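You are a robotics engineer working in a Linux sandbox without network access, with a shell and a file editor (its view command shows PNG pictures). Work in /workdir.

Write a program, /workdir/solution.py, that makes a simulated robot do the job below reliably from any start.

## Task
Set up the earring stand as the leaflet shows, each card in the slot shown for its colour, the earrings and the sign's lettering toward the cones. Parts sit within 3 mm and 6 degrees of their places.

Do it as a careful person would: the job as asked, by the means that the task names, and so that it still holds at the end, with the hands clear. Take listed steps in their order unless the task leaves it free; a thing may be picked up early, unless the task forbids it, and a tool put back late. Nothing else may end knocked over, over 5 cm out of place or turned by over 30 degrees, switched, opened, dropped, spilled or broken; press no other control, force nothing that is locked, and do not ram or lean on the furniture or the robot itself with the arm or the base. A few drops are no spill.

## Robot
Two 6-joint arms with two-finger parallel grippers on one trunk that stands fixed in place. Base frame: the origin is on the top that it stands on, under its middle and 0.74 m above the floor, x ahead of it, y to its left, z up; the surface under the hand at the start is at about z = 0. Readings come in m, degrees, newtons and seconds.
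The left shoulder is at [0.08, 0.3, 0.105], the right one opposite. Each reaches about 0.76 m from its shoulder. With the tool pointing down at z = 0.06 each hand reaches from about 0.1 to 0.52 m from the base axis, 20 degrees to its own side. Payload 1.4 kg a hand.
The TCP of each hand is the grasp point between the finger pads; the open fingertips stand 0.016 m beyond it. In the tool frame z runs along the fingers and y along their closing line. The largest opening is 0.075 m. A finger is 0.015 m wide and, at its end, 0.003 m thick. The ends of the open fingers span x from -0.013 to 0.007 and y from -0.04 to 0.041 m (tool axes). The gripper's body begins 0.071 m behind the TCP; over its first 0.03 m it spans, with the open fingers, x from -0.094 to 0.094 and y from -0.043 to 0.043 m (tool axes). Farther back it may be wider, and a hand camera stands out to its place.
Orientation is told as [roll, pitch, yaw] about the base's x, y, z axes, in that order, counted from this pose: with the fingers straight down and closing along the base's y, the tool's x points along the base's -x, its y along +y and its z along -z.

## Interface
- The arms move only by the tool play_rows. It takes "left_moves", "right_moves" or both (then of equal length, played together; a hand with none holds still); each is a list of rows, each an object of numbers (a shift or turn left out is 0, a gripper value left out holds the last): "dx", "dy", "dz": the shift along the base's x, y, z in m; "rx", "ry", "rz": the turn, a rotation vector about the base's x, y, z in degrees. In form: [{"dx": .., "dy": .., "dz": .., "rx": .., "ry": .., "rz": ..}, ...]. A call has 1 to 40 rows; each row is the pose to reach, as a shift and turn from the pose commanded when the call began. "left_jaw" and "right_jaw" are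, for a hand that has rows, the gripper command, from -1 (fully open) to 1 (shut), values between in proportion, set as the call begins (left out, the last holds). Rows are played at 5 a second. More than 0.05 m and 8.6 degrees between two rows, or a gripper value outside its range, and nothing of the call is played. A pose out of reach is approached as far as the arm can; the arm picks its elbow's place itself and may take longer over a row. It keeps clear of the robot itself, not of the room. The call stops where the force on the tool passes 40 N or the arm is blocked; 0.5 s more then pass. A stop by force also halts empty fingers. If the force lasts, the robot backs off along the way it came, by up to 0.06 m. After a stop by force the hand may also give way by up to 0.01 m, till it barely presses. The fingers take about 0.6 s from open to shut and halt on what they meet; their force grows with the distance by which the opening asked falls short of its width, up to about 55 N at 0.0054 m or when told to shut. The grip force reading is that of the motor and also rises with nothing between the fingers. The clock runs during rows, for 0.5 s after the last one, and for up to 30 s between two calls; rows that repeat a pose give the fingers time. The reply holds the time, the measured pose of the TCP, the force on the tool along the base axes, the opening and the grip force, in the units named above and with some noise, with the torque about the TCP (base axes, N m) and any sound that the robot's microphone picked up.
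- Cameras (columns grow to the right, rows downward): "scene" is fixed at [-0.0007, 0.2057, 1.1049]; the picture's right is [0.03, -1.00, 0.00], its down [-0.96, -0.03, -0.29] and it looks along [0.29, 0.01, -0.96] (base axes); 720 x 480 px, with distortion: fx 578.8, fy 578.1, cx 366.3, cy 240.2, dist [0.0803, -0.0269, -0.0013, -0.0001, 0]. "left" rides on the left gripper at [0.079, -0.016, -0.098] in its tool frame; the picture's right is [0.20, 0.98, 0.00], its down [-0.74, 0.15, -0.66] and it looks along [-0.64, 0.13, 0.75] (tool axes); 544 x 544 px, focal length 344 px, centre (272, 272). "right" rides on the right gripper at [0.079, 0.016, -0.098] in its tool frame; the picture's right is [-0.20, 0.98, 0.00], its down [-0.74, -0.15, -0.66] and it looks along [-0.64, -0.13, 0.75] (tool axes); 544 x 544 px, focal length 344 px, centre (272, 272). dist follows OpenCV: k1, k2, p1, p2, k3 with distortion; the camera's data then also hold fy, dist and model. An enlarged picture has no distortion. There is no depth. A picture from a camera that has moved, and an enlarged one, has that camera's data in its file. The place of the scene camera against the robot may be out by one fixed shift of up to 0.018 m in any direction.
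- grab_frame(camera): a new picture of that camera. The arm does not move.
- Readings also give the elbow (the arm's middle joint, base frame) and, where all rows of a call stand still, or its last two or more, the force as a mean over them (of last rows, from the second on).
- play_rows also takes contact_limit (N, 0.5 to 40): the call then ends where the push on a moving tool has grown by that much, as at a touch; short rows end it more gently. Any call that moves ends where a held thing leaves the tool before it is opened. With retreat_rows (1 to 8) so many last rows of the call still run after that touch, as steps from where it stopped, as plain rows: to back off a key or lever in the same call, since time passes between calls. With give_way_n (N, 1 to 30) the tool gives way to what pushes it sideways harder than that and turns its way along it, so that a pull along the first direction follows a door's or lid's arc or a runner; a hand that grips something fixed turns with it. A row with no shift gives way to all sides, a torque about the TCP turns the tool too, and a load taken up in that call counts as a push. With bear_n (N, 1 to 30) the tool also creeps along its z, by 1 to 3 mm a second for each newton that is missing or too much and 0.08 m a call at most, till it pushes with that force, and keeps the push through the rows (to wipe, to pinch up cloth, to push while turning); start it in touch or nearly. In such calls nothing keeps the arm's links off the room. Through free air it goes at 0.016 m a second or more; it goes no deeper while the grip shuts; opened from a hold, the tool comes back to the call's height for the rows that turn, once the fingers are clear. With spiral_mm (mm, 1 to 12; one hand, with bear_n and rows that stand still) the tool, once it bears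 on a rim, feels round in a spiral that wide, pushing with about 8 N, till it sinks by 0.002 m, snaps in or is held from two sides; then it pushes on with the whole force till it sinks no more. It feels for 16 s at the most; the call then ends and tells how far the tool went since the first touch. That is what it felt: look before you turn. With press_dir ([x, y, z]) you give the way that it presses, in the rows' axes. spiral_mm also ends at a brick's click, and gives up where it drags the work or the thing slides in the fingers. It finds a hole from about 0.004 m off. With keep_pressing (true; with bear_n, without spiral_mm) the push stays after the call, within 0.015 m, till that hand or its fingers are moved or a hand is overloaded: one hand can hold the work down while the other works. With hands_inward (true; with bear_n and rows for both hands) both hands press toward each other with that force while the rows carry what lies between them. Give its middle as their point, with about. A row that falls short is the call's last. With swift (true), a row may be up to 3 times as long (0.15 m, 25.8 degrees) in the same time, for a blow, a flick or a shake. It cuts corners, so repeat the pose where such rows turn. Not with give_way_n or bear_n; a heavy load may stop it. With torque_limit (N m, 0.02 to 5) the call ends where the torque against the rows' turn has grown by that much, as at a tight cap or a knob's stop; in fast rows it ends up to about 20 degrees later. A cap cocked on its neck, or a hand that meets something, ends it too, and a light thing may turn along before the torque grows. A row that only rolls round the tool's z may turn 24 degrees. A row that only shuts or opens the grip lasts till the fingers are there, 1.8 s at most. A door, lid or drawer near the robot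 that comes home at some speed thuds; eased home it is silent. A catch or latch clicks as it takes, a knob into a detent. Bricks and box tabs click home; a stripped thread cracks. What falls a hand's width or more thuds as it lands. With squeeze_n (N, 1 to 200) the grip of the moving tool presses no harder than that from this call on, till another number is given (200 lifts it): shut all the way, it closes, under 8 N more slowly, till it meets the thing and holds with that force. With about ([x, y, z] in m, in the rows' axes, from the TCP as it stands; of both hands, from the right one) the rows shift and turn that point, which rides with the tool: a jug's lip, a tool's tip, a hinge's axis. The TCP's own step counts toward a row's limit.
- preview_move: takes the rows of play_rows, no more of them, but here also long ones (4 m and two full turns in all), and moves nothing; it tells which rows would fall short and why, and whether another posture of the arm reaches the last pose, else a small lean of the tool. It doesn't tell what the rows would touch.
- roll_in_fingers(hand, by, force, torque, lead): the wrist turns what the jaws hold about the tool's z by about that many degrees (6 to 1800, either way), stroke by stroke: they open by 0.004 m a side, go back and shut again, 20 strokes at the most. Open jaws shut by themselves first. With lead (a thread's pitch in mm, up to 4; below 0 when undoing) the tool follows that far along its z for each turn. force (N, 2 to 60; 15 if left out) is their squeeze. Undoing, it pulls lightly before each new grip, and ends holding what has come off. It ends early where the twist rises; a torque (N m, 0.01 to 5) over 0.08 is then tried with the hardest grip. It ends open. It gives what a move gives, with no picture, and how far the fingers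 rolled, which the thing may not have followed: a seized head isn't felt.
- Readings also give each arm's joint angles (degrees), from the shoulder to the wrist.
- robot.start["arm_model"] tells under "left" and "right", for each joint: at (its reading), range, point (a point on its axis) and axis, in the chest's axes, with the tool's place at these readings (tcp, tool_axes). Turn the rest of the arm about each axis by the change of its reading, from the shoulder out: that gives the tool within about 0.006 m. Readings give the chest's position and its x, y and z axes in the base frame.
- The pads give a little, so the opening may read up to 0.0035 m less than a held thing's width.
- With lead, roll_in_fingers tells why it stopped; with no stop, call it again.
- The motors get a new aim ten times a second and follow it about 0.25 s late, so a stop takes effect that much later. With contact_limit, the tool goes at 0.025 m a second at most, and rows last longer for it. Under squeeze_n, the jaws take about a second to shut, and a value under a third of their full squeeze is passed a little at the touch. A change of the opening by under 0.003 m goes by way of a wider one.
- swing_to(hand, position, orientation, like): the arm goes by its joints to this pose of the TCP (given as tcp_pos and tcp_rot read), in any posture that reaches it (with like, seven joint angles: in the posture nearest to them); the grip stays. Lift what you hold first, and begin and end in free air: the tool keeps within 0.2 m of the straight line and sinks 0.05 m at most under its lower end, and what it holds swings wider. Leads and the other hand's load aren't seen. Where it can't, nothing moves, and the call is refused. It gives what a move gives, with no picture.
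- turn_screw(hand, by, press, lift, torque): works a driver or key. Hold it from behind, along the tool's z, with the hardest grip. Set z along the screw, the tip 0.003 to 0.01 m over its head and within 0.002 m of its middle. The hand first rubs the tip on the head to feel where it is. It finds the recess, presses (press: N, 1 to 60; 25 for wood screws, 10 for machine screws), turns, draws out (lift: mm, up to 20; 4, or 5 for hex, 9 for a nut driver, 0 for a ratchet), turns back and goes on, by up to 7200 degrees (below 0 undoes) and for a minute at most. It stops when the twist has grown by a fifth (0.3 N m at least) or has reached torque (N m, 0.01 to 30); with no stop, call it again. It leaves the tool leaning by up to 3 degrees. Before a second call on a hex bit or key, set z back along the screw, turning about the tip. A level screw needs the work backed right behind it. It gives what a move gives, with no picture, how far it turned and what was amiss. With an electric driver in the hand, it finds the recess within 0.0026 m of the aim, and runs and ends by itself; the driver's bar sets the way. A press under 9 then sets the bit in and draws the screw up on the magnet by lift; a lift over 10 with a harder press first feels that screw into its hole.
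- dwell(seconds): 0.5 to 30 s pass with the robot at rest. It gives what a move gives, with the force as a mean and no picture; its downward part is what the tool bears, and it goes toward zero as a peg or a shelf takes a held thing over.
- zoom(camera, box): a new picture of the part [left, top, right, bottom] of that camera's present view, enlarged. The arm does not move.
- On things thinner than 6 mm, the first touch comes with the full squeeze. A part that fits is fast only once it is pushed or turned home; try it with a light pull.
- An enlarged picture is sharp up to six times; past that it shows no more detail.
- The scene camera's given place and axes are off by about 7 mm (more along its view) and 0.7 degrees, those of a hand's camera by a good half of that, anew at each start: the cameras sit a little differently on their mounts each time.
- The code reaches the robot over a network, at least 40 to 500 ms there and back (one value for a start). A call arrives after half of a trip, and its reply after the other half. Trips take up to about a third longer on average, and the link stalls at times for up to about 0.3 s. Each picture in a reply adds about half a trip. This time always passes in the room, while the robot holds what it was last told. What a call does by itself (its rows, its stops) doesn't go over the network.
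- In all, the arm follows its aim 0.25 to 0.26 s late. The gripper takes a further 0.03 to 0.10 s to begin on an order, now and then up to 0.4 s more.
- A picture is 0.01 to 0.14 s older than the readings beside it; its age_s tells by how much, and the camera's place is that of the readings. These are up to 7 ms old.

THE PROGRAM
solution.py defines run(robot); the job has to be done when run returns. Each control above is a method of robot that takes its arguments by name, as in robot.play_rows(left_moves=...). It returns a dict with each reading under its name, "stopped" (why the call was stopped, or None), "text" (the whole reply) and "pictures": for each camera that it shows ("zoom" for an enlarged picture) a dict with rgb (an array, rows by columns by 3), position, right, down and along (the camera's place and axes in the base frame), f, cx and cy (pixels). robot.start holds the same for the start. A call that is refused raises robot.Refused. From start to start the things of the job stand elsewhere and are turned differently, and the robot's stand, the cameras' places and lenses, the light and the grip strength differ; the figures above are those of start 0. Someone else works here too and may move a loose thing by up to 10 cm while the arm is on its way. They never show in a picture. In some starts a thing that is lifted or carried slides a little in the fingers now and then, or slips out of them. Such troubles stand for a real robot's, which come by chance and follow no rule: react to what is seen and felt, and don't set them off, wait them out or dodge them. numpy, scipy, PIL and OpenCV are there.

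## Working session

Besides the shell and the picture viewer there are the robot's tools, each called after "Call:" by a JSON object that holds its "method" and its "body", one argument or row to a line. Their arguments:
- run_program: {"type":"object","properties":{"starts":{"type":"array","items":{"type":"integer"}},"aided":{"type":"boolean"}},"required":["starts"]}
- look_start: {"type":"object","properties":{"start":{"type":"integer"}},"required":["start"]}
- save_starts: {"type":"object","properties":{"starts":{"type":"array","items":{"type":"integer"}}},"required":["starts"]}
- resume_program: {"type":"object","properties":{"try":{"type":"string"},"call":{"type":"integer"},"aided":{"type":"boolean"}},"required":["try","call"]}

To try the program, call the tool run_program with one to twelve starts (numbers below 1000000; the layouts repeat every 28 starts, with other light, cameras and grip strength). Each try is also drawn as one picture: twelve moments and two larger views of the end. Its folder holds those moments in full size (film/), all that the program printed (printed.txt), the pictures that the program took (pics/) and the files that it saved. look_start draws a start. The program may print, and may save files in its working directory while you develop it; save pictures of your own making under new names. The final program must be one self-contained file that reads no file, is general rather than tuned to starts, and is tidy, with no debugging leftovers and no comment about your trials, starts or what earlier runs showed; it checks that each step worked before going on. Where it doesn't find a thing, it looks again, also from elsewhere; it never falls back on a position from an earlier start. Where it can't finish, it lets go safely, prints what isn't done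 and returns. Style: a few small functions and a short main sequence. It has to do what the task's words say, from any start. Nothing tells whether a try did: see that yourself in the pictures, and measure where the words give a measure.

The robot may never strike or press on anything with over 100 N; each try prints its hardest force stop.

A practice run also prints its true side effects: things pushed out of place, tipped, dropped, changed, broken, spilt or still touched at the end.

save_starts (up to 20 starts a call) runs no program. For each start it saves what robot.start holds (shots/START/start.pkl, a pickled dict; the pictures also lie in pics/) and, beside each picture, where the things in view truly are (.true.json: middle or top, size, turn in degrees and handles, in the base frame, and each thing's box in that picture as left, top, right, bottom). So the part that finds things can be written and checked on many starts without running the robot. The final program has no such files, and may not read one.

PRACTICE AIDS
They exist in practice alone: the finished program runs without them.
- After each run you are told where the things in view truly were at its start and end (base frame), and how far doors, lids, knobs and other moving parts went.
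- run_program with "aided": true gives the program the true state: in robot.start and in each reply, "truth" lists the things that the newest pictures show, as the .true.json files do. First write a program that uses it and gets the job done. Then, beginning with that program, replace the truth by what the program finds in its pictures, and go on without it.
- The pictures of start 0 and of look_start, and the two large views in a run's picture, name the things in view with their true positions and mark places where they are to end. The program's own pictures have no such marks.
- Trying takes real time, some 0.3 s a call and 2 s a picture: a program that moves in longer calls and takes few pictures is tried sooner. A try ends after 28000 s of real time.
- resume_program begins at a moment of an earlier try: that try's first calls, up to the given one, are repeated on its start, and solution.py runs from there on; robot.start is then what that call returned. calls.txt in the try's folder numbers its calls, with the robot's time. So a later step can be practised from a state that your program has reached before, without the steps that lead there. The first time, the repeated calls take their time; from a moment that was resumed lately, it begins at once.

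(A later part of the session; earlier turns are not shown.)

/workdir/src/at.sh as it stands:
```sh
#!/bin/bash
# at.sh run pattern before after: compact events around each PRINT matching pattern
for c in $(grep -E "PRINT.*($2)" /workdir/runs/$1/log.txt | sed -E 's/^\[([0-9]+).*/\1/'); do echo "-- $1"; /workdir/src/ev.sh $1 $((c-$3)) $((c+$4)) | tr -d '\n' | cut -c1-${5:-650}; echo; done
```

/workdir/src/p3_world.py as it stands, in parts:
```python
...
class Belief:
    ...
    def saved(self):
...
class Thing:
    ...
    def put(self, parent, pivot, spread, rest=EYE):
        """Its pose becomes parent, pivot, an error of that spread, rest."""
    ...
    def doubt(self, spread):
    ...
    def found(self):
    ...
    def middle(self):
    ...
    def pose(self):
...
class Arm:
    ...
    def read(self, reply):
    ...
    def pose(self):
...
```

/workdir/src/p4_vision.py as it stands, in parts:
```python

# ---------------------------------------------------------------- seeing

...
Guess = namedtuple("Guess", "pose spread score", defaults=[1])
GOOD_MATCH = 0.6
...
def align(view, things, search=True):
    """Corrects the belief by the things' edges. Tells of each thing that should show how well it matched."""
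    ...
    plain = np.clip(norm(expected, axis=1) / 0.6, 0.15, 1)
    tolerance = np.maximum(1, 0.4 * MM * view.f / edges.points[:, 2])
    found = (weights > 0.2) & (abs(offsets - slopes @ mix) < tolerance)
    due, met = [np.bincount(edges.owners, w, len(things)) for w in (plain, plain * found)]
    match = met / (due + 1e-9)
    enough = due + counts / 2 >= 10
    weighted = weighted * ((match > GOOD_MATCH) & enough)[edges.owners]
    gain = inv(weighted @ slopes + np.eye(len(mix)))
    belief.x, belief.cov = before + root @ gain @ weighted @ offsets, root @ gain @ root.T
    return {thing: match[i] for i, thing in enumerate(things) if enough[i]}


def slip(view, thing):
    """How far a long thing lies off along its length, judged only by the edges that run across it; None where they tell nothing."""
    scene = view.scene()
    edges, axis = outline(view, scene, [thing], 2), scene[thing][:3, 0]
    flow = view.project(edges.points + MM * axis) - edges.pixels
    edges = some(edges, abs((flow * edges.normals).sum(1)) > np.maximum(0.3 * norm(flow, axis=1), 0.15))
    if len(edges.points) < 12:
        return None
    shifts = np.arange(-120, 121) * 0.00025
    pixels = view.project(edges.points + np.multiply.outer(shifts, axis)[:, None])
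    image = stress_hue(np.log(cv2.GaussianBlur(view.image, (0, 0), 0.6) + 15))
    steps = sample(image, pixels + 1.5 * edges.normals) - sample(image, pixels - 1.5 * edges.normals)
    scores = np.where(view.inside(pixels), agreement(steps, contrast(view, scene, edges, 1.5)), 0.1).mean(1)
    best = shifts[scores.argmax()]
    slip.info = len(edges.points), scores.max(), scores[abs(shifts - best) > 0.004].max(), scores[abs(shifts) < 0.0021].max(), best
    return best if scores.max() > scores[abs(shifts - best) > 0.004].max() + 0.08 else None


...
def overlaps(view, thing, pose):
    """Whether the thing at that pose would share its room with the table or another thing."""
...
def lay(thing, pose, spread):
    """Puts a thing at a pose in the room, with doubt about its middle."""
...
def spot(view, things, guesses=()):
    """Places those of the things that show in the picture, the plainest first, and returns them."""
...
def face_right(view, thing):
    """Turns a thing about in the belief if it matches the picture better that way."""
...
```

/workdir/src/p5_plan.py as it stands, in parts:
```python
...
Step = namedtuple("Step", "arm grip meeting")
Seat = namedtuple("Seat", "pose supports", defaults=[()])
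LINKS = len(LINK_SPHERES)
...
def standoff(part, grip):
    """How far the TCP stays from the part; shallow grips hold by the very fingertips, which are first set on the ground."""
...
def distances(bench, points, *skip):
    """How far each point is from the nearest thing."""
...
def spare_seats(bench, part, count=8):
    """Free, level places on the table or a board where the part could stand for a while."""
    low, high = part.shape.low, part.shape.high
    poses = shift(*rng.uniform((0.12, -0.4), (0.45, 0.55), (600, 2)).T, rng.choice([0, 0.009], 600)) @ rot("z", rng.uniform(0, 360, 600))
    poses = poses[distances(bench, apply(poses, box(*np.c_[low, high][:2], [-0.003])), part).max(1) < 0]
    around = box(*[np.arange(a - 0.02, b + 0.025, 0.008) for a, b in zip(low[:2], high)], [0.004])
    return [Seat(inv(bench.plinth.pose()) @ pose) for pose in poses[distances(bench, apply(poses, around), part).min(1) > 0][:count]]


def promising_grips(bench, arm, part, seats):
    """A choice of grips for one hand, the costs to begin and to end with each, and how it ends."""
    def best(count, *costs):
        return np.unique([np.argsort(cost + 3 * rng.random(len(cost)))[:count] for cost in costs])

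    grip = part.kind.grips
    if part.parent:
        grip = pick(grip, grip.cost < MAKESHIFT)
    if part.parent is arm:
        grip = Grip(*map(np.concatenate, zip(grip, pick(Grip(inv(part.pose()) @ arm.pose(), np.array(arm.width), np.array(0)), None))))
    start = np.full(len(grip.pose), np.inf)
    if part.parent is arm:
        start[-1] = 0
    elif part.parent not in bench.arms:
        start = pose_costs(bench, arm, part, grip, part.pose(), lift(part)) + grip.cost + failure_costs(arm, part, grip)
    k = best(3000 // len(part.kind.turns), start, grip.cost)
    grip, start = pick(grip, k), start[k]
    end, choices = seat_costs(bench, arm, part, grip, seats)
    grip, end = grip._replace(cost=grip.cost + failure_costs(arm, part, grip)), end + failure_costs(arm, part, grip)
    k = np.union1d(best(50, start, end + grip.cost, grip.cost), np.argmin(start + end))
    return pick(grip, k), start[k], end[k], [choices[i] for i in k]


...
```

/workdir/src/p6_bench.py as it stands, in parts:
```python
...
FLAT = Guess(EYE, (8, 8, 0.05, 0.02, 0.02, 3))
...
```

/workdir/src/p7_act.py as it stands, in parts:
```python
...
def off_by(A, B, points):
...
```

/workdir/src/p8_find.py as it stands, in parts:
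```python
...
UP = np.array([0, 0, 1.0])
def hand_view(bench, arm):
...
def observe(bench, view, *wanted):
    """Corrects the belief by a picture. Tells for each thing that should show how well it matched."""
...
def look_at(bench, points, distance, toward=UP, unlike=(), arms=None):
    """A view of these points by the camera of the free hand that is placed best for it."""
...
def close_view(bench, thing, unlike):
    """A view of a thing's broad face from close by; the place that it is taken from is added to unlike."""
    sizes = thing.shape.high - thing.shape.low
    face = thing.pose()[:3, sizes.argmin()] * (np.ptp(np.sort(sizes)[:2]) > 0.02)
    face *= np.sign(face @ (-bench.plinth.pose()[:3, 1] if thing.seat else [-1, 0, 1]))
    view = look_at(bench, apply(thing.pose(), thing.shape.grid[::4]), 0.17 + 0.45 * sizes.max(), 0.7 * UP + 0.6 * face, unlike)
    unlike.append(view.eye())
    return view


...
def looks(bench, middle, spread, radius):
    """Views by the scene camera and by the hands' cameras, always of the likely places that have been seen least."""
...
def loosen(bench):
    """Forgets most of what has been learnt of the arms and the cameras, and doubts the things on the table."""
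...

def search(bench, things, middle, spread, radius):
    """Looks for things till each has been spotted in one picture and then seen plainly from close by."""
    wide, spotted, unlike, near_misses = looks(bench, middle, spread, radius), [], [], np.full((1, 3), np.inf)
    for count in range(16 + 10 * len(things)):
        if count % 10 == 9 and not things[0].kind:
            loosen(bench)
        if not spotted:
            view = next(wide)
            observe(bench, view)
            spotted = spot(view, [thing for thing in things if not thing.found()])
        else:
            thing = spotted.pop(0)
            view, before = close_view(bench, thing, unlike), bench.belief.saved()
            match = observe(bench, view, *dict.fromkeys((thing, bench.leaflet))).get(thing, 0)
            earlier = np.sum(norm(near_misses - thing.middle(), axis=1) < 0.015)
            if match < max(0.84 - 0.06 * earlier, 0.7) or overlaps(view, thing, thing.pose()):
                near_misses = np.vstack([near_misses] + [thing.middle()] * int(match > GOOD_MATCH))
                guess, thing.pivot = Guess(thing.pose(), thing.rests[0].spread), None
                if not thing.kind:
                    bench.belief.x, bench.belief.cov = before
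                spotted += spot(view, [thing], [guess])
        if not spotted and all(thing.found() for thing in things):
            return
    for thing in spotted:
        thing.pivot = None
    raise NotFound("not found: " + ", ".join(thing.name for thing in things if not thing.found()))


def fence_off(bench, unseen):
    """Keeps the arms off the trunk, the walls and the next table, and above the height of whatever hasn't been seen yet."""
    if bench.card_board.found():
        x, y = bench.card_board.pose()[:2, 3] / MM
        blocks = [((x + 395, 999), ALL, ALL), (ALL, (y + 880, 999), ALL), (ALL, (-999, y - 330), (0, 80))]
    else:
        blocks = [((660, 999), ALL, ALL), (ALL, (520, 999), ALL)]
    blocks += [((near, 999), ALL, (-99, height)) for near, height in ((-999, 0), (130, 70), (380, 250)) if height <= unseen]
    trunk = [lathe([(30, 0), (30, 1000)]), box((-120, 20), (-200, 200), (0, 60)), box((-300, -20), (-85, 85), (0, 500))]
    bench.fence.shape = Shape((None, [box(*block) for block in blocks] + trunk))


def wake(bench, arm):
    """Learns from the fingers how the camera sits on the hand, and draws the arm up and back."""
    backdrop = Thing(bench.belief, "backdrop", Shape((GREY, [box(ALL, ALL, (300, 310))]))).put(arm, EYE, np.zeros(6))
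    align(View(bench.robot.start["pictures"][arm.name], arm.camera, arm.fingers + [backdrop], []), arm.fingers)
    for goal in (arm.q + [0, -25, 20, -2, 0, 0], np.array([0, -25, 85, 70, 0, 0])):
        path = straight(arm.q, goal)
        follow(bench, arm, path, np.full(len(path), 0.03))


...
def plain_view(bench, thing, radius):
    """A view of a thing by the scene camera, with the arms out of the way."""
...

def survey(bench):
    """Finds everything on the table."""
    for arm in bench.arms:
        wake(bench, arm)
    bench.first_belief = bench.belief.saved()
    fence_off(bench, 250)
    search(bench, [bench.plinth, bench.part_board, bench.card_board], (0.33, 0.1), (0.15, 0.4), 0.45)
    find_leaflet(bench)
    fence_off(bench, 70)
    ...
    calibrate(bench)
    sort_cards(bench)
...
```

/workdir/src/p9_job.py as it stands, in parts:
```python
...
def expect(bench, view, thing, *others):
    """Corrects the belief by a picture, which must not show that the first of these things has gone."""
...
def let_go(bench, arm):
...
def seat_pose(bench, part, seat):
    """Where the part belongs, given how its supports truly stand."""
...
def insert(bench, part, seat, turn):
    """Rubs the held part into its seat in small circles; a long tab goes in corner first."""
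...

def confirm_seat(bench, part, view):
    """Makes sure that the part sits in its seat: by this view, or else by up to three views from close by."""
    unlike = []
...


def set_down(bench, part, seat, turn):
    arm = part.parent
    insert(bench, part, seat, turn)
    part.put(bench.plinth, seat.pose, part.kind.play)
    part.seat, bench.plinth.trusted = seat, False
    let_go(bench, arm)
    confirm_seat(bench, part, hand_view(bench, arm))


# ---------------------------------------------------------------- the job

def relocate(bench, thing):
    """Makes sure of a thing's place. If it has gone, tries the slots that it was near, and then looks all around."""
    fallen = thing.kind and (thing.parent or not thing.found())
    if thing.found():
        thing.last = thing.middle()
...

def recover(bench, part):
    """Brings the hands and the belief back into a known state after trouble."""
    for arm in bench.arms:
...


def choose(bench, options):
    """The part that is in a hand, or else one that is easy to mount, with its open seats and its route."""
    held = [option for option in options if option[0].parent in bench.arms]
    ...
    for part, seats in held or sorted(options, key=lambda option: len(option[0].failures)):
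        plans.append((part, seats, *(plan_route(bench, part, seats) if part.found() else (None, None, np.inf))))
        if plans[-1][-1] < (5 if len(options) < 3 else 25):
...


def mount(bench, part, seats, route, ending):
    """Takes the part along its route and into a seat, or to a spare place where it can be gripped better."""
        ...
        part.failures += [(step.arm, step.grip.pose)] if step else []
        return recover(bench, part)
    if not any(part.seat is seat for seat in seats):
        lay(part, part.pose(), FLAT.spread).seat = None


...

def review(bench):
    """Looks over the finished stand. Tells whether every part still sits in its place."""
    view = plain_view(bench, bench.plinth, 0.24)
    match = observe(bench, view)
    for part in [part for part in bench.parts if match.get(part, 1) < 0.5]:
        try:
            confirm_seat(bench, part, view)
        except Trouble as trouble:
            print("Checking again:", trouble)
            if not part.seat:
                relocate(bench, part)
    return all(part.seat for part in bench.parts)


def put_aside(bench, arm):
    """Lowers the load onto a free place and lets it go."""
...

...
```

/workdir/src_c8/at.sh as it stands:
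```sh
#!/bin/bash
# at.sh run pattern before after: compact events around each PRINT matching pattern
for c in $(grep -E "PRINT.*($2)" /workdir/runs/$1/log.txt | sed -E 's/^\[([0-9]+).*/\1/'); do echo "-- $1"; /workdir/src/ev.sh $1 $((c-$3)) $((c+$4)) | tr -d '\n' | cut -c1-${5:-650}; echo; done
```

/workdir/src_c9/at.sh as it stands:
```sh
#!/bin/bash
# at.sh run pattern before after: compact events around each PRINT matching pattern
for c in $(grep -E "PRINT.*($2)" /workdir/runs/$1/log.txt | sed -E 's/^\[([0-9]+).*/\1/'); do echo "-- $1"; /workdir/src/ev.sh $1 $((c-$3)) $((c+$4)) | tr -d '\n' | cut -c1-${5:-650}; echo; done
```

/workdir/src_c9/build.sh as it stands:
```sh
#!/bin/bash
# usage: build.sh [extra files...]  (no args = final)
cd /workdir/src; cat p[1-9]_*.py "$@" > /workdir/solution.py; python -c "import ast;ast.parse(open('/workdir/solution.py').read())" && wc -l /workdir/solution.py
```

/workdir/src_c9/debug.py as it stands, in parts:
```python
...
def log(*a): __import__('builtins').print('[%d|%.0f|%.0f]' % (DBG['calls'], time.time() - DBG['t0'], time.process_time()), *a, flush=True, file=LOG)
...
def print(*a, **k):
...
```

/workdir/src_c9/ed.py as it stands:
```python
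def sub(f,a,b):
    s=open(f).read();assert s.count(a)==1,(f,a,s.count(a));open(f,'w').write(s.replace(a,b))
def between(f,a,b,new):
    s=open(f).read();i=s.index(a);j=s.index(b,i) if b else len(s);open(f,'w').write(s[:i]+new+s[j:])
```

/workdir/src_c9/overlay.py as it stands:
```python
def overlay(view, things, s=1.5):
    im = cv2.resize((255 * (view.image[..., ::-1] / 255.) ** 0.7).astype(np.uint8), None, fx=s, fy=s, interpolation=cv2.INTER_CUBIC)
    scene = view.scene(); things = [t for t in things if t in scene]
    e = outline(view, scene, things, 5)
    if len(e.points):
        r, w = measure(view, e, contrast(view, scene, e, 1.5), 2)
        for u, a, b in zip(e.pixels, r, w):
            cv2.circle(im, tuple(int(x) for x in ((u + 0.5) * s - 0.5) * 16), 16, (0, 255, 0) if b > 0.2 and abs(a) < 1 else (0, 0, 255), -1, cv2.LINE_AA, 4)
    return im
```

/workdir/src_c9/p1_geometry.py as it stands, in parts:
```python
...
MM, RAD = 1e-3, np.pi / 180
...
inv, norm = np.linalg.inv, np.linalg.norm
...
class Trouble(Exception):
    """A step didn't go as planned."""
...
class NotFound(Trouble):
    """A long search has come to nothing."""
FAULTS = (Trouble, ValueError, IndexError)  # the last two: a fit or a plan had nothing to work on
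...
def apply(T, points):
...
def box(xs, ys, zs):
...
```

```bash
cd /workdir/src; export OMP_NUM_THREADS=1; python - <<'E'
exec(open('ed.py').read())
sub('p4_vision.py','''    slip.info = len(edges.points), scores.max(), scores[abs(shifts - best) > 0.004].max(), scores[abs(shifts) < 0.0021].max(), best
    return best if scores.max() > scores[abs(shifts - best) > 0.004].max() + 0.08 else None''','''    return best * (scores.max() > scores[abs(shifts - best) > 0.004].max() + 0.08)''')
sub('p4_vision.py','''judged only by the edges that run across it; None where they tell nothing."""''','''as far as the edges that run across it plainly tell."""''')
sub('p4_vision.py','''    if len(edges.points) < 12:
        return None
    shifts''','''    if len(edges.points) < 12:
        return 0
    shifts''')
sub('p8_find.py','''                    belief.x, belief.cov = before
    for thing, quality''','''                    belief.x, belief.cov = before
        off = slip(view, thing) * thing.rest[:3, 0] if thing in bench.rails and match.get(thing, 0) > 0.45 else 0
        if norm(off) > 0.002:
            belief.x[thing.block][:3] += off
            thing.doubt(np.r_[2 * abs(off) / norm(off), 0, 0, 0])
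            match.update(align(view, [thing], search=False))
    for thing, quality''')
sub('p8_find.py','''    face = thing.pose()[:3, sizes.argmin()] * (np.ptp(np.sort(sizes)[:2]) > 0.02)
''','''    face = thing.pose()[:3, sizes.argmin()] * (np.ptp(np.sort(sizes)[:2]) > 0.02 or bool(thing.seat))
''')
between('p8_find.py','''    for count in range(16 + 10 * len(things)):''','''def fence_off''','''    try:
        for count in range(16 + 10 * len(things)):
            if count % 10 == 9 and not things[0].kind:
                loosen(bench)
            if spotted:
                spotted[:1] = verify_spot(bench, spotted[0], unlike, near_misses)
            else:
                view = next(wide)
                observe(bench, view)
                spotted = spot(view, [thing for thing in things if not thing.found()])
            if not spotted and all(thing.found() for thing in things):
                return
    finally:
        for thing in spotted:
            thing.pivot = None
    raise NotFound("not found: " + ", ".join(thing.name for thing in things if not thing.found()))


''')
sub('p8_find.py','''    wide, spotted, unlike, near_misses = looks(bench, middle, spread, radius), [], [], np.full((1, 3), np.inf)
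''','''    wide, spotted, unlike, near_misses = looks(bench, middle, spread, radius), [], [], []
''')
sub('p8_find.py','''def search(bench''','''def verify_spot(bench, thing, unlike, near_misses):
    """Looks at a spotted thing from close by. If it isn't plainly there, tries to spot it anew and gives it back in a list."""
    view, before = close_view(bench, thing, unlike), bench.belief.saved()
    match = observe(bench, view, *dict.fromkeys((thing, bench.leaflet))).get(thing, 0)
    earlier = sum(norm(place - thing.middle()) < 0.015 for place in near_misses)
    if match >= max(0.84 - 0.06 * earlier, 0.7) and not overlaps(view, thing, thing.pose()):
        return []
    near_misses += [thing.middle()] * int(match > GOOD_MATCH)
    guess, thing.pivot = Guess(thing.pose(), thing.rests[0].spread), None
    if not thing.kind:
        bench.belief.x, bench.belief.cov = before
    return spot(view, [thing], [guess])


def search(bench''')
sub('p8_find.py','''                spotted[:1] = verify_spot(bench, spotted[0], unlike, near_misses)
''','''                spotted = spotted[1:] + verify_spot(bench, spotted[0], unlike, near_misses)
''')
between('p8_find.py','''def survey(bench):''',None,'''def face_plinth(bench):
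    face_right(plain_view(bench, bench.plinth, 0.2), bench.plinth)


def face_sides(bench):
    view = close_view(bench, bench.sides[0], [])
    observe(bench, view, *bench.sides, bench.sign)
    for side in bench.sides:
        face_right(view, side)


def persist(action, *arguments):
    """Tries an action up to three times."""
    for _ in range(2):
        try:
            return action(*arguments)
        except FAULTS as trouble:
            print("Trying again:", trouble)
    return action(*arguments)


def survey(bench):
    """Finds everything on the table."""
    for arm in bench.arms:
        persist(wake, bench, arm)
    bench.first_belief = bench.belief.saved()
    fence_off(bench, 250)
    persist(search, bench, [bench.plinth, bench.part_board, bench.card_board], (0.33, 0.1), (0.15, 0.4), 0.45)
    persist(find_leaflet, bench)
    fence_off(bench, 70)
    for stage in (face_plinth, calibrate, sort_cards, face_sides):
        persist(stage, bench)
    persist(search, bench, bench.rails, bench.part_board.middle(), 0.25, 0.3)
    persist(search, bench, bench.cones, bench.card_board.middle(), 0.25, 0.2)
    fence_off(bench, 0)

''')
sub('p8_find.py','persist(wake, bench, arm)','wake(bench, arm)')
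between('p9_job.py','def confirm_seat','def set_down','''def misplacement(bench, part):
    return norm(off_by(part.pose(), seat_pose(bench, part, part.seat), part.kind.mates), axis=1).max()


def confirm_seat(bench, part, view):
    """Makes sure that the part sits in its seat: by this view, or else by views from close by."""
    unlike, credit = [], 0
    for count in range(4):
        match = observe(bench, close_view(bench, part, unlike) if count else view, part).get(part, 0)
        off = misplacement(bench, part)
        credit += int(match > 0.75 - 0.04 * count and off < 0.003) - int(match > GOOD_MATCH and off > 0.006)
        if credit > 0:
            return
        if count < 3:
            part.put(bench.plinth, part.seat.pose, part.kind.play)
    part.seat = None
    raise Trouble(f"the {part.name} doesn't sit in its place")


''')
between('p9_job.py','def set_down','# -------','''def set_down(bench, part, seat, turn):
    arm = part.parent
    insert(bench, part, seat, turn)
    part.put(bench.plinth, seat.pose, part.kind.play)
    bench.plinth.trusted = False
    if seat.spare:
        lay(part, part.pose(), FLAT.spread)
        let_go(bench, arm)
        return expect(bench, hand_view(bench, arm), part)
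    part.seat = seat
    let_go(bench, arm)
    confirm_seat(bench, part, hand_view(bench, arm))


''')
sub('p5_plan.py','Seat = namedtuple("Seat", "pose supports", defaults=[()])','Seat = namedtuple("Seat", "pose supports spare", defaults=[(), False])')
sub('p5_plan.py','''    return [Seat(inv(bench.plinth.pose()) @ pose) for''','''    return [Seat(inv(bench.plinth.pose()) @ pose, spare=True) for''')
sub('p5_plan.py','''    poses = poses[distances(bench, apply(poses, box(*np.c_[low, high][:2], [-0.003])), part).max(1) < 0]
''','''    poses = poses[norm(abs(poses[:, :2, 3]) - [0.06, 0.3], axis=1) > 0.18]
    poses = poses[distances(bench, apply(poses, box(*np.c_[low, high][:2], [-0.003])), part).max(1) < 0]
''')
sub('p9_job.py','''        return recover(bench, part)
    if not any(part.seat is seat for seat in seats):
        lay(part, part.pose(), FLAT.spread).seat = None
''','''        recover(bench, part)
''')
sub('p9_job.py','''    if part.parent not in bench.arms:
        relocate(bench, part)
''','''    if part.seat:
        recheck(bench, part)
    elif part.parent not in bench.arms:
        relocate(bench, part)
''')
sub('p9_job.py','''def recover(bench''','''def recheck(bench, part):
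    """Takes a close look at a mounted part, and finds out where it is if it has left its seat."""
    try:
        confirm_seat(bench, part, close_view(bench, part, []))
    except Trouble as trouble:
        print("Checking again:", trouble)
        if not part.seat:
            relocate(bench, part)


def recover(bench''')
between('p9_job.py','def review(bench):','def put_aside','''def review(bench):
    """Looks over the finished stand from above and from the front. Tells whether every part still sits in its place."""
    unsure, toward = bench.parts, 0.6 * UP - bench.plinth.pose()[:3, 1]
    for row in (None, -0.06, 0.06):
        with suppress(Trouble):
            points = apply(bench.plinth.pose(), box((-60, 60), (-60, 60), (40, 160)) * MM + [row or 0, 0, 0])
            match = observe(bench, look_at(bench, points, 0.3, toward) if row else plain_view(bench, bench.plinth, 0.24))
            unsure = [part for part in unsure if match.get(part, 0) < 0.7 or misplacement(bench, part) > 0.003]
    for part in unsure:
        recheck(bench, part)
    return all(part.seat for part in bench.parts)


''')
E
grep -n "def lay" -A12 p4_vision.py; grep -n "def box" -A8 p[12]_*.py; sed -n '/^def spot/,$p' p4_vision.py; cat t4.py | cut -c1-250
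```

```text
401:def lay(thing, pose, spread):
402-    """Puts a thing at a pose in the room, with doubt about its middle."""
403-    pivot = shift(*apply(pose, thing.shape.middle[None])[0])
404-    return thing.put(None, pivot, np.array(spread), inv(pivot) @ pose)
405-
406-
407-def shown(view, thing):
408-    """The share of a thing that is in the picture and not behind an arm."""
409-    points = apply(thing.pose(), thing.shape.grid)
410-    local = apply(inv(view.camera.pose()), points)
411-    return np.mean(view.inside(view.project(local)) & (local[:, 2] > 0.02) & ~view.blocked(points))
412-
413-
p1_geometry.py:88:def box(xs, ys, zs):
p1_geometry.py-89-    return np.array([(x, y, z) for x in xs for y in ys for z in zs], float)
p1_geometry.py-90-
p1_geometry.py-91-
p1_geometry.py-92-def span(middle, width):
p1_geometry.py-93-    return middle - width / 2, middle + width / 2
p1_geometry.py-94-
p1_geometry.py-95-
p1_geometry.py-96-def slot(x, y, length, width, top):
def spot(view, things, guesses=()):
    """Places those of the things that show in the picture, the plainest first, and returns them."""
    placed, left = [], list(things)
    while left:
        sorts = {thing.shape: thing for thing in left}.values()
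        fits = [(best_fit(view, thing, [*guesses, *hunt(view, thing)]), thing) for thing in sorts]
        for fit, thing in sorted(fits, key=lambda pair: -pair[0].score):
            if fit.score > GOOD_MATCH and not overlaps(view, thing, fit.pose):
                align(view, [lay(thing, fit.pose, (60, 60, *fit.spread[2:5], 15 * bool(fit.spread[5])))], search=False)
                thing.eyes = [view.eye()]
                placed.append(thing)
        shapes = [thing.shape for thing in sorts if thing in placed]
        left = [thing for thing in left if thing.shape in shapes and thing not in placed]
    return placed


def turned_about(thing):
    middle = shift(*thing.shape.middle)
    return middle @ rot("z", 180) @ inv(middle)


def face_right(view, thing):
    """Turns a thing about in the belief if it matches the picture better that way."""
    scores = [best_fit(view, thing, [Guess(thing.pose() @ turn, (3, 3, 1, 0.5, 0.5, 1))]).score for turn in (EYE, turned_about(thing))]
    if scores[1] > max(scores[0] + 0.1, 0.8):
        thing.rest = thing.rest @ turned_about(thing)
        thing.doubt((3, 3, 0, 0, 0, 1))


def mark_score(view, marks, pose):
    """How plainly the marks of a part at that pose stand out from the face around them; 0 if they can't show."""
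    points, on = apply(pose, np.vstack([marks.on, marks.off]) * MM), np.arange(len(marks.on) + len(marks.off)) < len(marks.on)
    local, sight = apply(inv(view.camera.pose()), points), view.eye() - points.mean(0)
    pixels = view.project(local)
    k = view.inside(pixels) & ~view.blocked(points) & (view.render(view.scene(), pixels)[0] > local[:, 2] - 0.015)
    if sight @ pose[:3, :3] @ marks.facing < 0.55 * norm(sight) or min(k[on].mean(), k[~on].mean()) < 0.4:
        return 0
    logs = stress_hue(np.log(sample(view.image, pixels) + 15))
    odd = norm(logs - np.median(logs[k & ~on], axis=0), axis=1).clip(0, 1)
    return odd[k & on].mean() - odd[k & ~on].mean() - 0.15
# kinematic dry run of the whole job
exec(open('/workdir/src/sim.py').read())
import traceback
def log(*a): print(s,'%.0f'%(time.time()-t0),R.rows,R.calls,*a,flush=True)
def align(v,things,*a,**k): return {t:1 for t in things}
_t=take
def take(b,p,a,g): R.width=g.width;_t(b,p,a,g)
_f=find_path
def find_path(b,arm,goal):
    t=time.time()
    try: return _f(b,arm,goal)
    except Trouble: pickle.dump((b.belief,b.things,b.arms,b.fence,arm,goal),open('/tmp/fail%d.pkl'%s,'wb'));log('  FAIL path',[x.name for x in traceback.extract_stack()[-5:-2]],arm.name,arm.load and arm.load.name,why(b,arm,arm.q),'|',why(b,arm,goal),
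    finally:
        if time.time()-t>5: log('  slow %.0f'%(time.time()-t),arm.name,arm.load and arm.load.name,gauge(b,arm,load_points(arm))(np.array([arm.q,goal]))*1e3,traceback.extract_stack()[-3].name)
_p=plan_route
def plan_route(b,p,se):
    t=time.time();r=_p(b,p,se);OUT.append('%s:%s%.0f'%(p.name[:3],''.join(x.arm.name[0] for x in r[0] or [])+'@'*bool(r[1] and not any(r[1][0] is x for x in se)),r[2]));return r
def survey(b):
    fence_off(b,250)
    for a in b.arms: wake(b,a)
    from_truth(b,R.start['truth'])
    b.cones=[c for c in b.cones if c.found()]
for _n in ("side","rail","card","sign","cone"): globals()[_n+"_kind"]=(lambda k:lambda:k)(globals()[_n+"_kind"]())
for s in map(int,sys.argv[1:]):
    t0=time.time();R=Fake(s);OUT=[]
    try: run(R)
    except Exception: print(traceback.format_exc())
    log(*OUT)
```

```bash
cd /workdir/src; export OMP_NUM_THREADS=1; python - <<'E'
exec(open('ed.py').read())
sub('p9_job.py','''with its open seats and its route."""''','''with its route and how that ends."""''')
sub('p9_job.py','plans.append((part, seats, *(plan_route','plans.append((part, *(plan_route')
sub('p9_job.py','def mount(bench, part, seats, route, ending):','def mount(bench, part, route, ending):')
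sub('t4.py','_t=take\n','def slip(*a): return 0\n_t=take\n')
E
(timeout 550 python t4.py 17 > /tmp/t17.txt 2>&1 &) ; timeout 550 python t4.py 2 | cut -c1-400; sleep 20; cut -c1-400 /tmp/t17.txt
```

```text
2 85 1501 152   FAIL path ['set_down', 'insert', 'park'] left None black card 8 right 19 |  [90.  0. 60. 70.  0.  0.]
2 85 1501 152   slow 33 left None [ 8.46 40.  ] park
2 116 1501 152   FAIL path ['set_down', 'insert', 'park'] left None black card 8 right 19 |  [75.  0. 60. 70.  0.  0.]
2 116 1501 152   slow 31 left None [ 8.46 40.  ] park
2 148 1501 152   FAIL path ['set_down', 'insert', 'park'] left None black card 8 right 19 |  [60.  0. 60. 70.  0.  0.]
2 148 1501 152   slow 32 left None [ 8.46 38.77] park
The stand is set up.
2 235 3481 339 sid:inf sid:l3 sid:lrl13 rai:l3 rai:l3 yel:rlr18 blu:rlr18 ora:rlrl21 bla:rlr18 ora:lrl22 red:r5 whi:rlr16 gre:lrl20 pin:r8 gre:lrl20 sig:lrl15 con:rl11 con:r3 con:rl13
The stand is set up.
17 127 3076 321 sid:inf sid:l0 sid:l3 rai:l3 rai:l3 yel:lrl13 blu:rlrl22 ora:lrl16 bla:rlrl20 bla:rlrl24 red:l10 whi:lrl18 gre:lrl17 pin:l8 gre:lrl17 sig:l1 con:r@14 con:l3 con:r@14 con:l3
```

```bash
cd /workdir/src; for r in 140 145 151; do ./at.sh 023_start$r "missed" 12 1 420; done | cut -c1-420 | head -40
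```

```text
-- 023_start140
159l:gree92 160l:gree76 ROUTE pink card [left right] 35.7 469 TAKE pink card left at [ -0. -17.5 40. ] z [0. 1. 0.] x [ 0. -0. 1.] | 161l:pink100 162l:pink100 shut26.1 475 ! the hand missed the pink card |

-- 023_start140
479 TRUTH pink card [0.289, -0.013, 0.014] -92.0 90 [0.009, 0.018] | 163s:plin96 164r:pink98 insp pink card True [293. -11.4 13. ] yaw 88 up 0.01 ROUTE pink card [right left] 38.0 482 TAKE pink card right at [ -0. -17.5 40. ] z [0. 1. 0.] x [ 0. -0. 1.] | 165r:pink100 166r:pink100 shut26.0 490 ! the hand missed the pink card |

-- 023_start140
176s 177r:pink100 insp pink card True [292.8 -12.4 13.7] yaw 89 up 0.02 ROUTE pink card [left right] 40.3 520 TAKE pink card left at [ -0. -17.5 24. ] z [0. 1. 0.] x [ 0. -0. 1.] | 178l:pink98 179l:pink100 shut22.7 526 ! the hand missed the pink card |

-- 023_start140
550 TRUTH pink card [0.28, -0.065, 0.014] 104.0 90 [0.009, 0.018] | 186s:plin96 187s f.00 spotted pink card [284.3 -64.6 13. ] yaw -77 up -0.03 188r:pink91 ROUTE pink card [right] 45.2 555 TAKE pink card right at [ -0. -19.8 29.3] z [ 0. 1. -0.3] x [-0. -0.3 -1. ] | 189r:pink96 190r:pink94 shut22.6 562 ! the hand missed the pink card |

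-- 023_start140
566 TRUTH pink card [0.281, -0.065, 0.014] 105.0 90 [0.009, 0.018] | 191s:plin96 192r:pink100 insp pink card True [284.5 -64.3 13.5] yaw -75 up -0.01 ROUTE pink card [left] 44.2 570 TAKE pink card left at [ -0. -19.8 29.3] z [ 0. 1. -0.3] x [-0. -0.3 -1. ] | 193l:pink100 194l:pink92 shut0.0 577 ! the hand missed the pink card |

-- 023_start145
168s f.70 spotted green card [ 372.5 -289.3 15.8] yaw -103 up -0.01 169r:gree96 ROUTE green card [right left] 40.4 549 TAKE green card right at [ 15. -17.5 32. ] z [ 0. 1. -0.] x [-1. 0. 0.] | 170r:gree87 171r:gree99 shut0.0 558 ! the hand missed the green card |

-- 023_start145
191r:gree81 insp green card True [ 355.7 -289.9 20.5] yaw -117 up -0.08 192s f.94 spotted green card [ 356.8 -285.7 15. ] yaw -118 up 0.17 193r:gree97 ROUTE green card [right left] 36.5 614 TAKE green card right at [ 0. 17.5 56. ] z [-0. -1. -0.] x [-0. -0. 1.] | 194r:gree88 195r:gree85 shut0.2 621 ! the hand missed the green card |

-- 023_start151
735 TRUTH green card [0.258, 0.208, 0.093] -163.0 1 [0.061, 0.125] | 241l:gree96 242l:gree95 ROUTE pink card [right left] 35.6 740 TAKE pink card right at [ -0. -17.5 8. ] z [0. 1. 0.] x [ 0. 0. -1.] | 243r:pink99 244r:pink98 shut0.0 747 ! the hand missed the pink card |

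-- 023_start151
245s:plin100 246r:pink86 insp pink card True [239.9 -80.4 13.4] yaw -10 up 0.02 ROUTE pink card [right left] 39.3 754 TAKE pink card right at [-15. -17.5 32. ] z [ 0. 1. -0.] x [ 1. -0. -0.] | 247r:pink99 248r:pink88 shut4.3 761 ! the hand missed the pink card |

-- 023_start151
260s f.96 spotted pink card [249.1 -60.7 15.8] yaw 169 up 0.03 261r:pink100:leaf65 ROUTE pink card [left right left] 51.1 795 TAKE pink card left at [ 20.3 -19.8 32. ] z [-0.3 1. -0. ] x [ 1. 0.3 -0. ] | 262l:pink100 263l:pink81 shut0.0 804 ! the hand missed the pink card |

-- 023_start151
266s f.97 spotted pink card [250.7 -64.8 13.2] yaw -10 up -0.02 267r:pink100 ROUTE pink card [right left] 46.4 817 TAKE pink card right at [-15. -20.5 32. ] z [ 0. 1. -0.] x [-1. 0. 0.] | 268r:pink92 269r:pink96 shut21.1 826 ! the hand missed the pink card |
```

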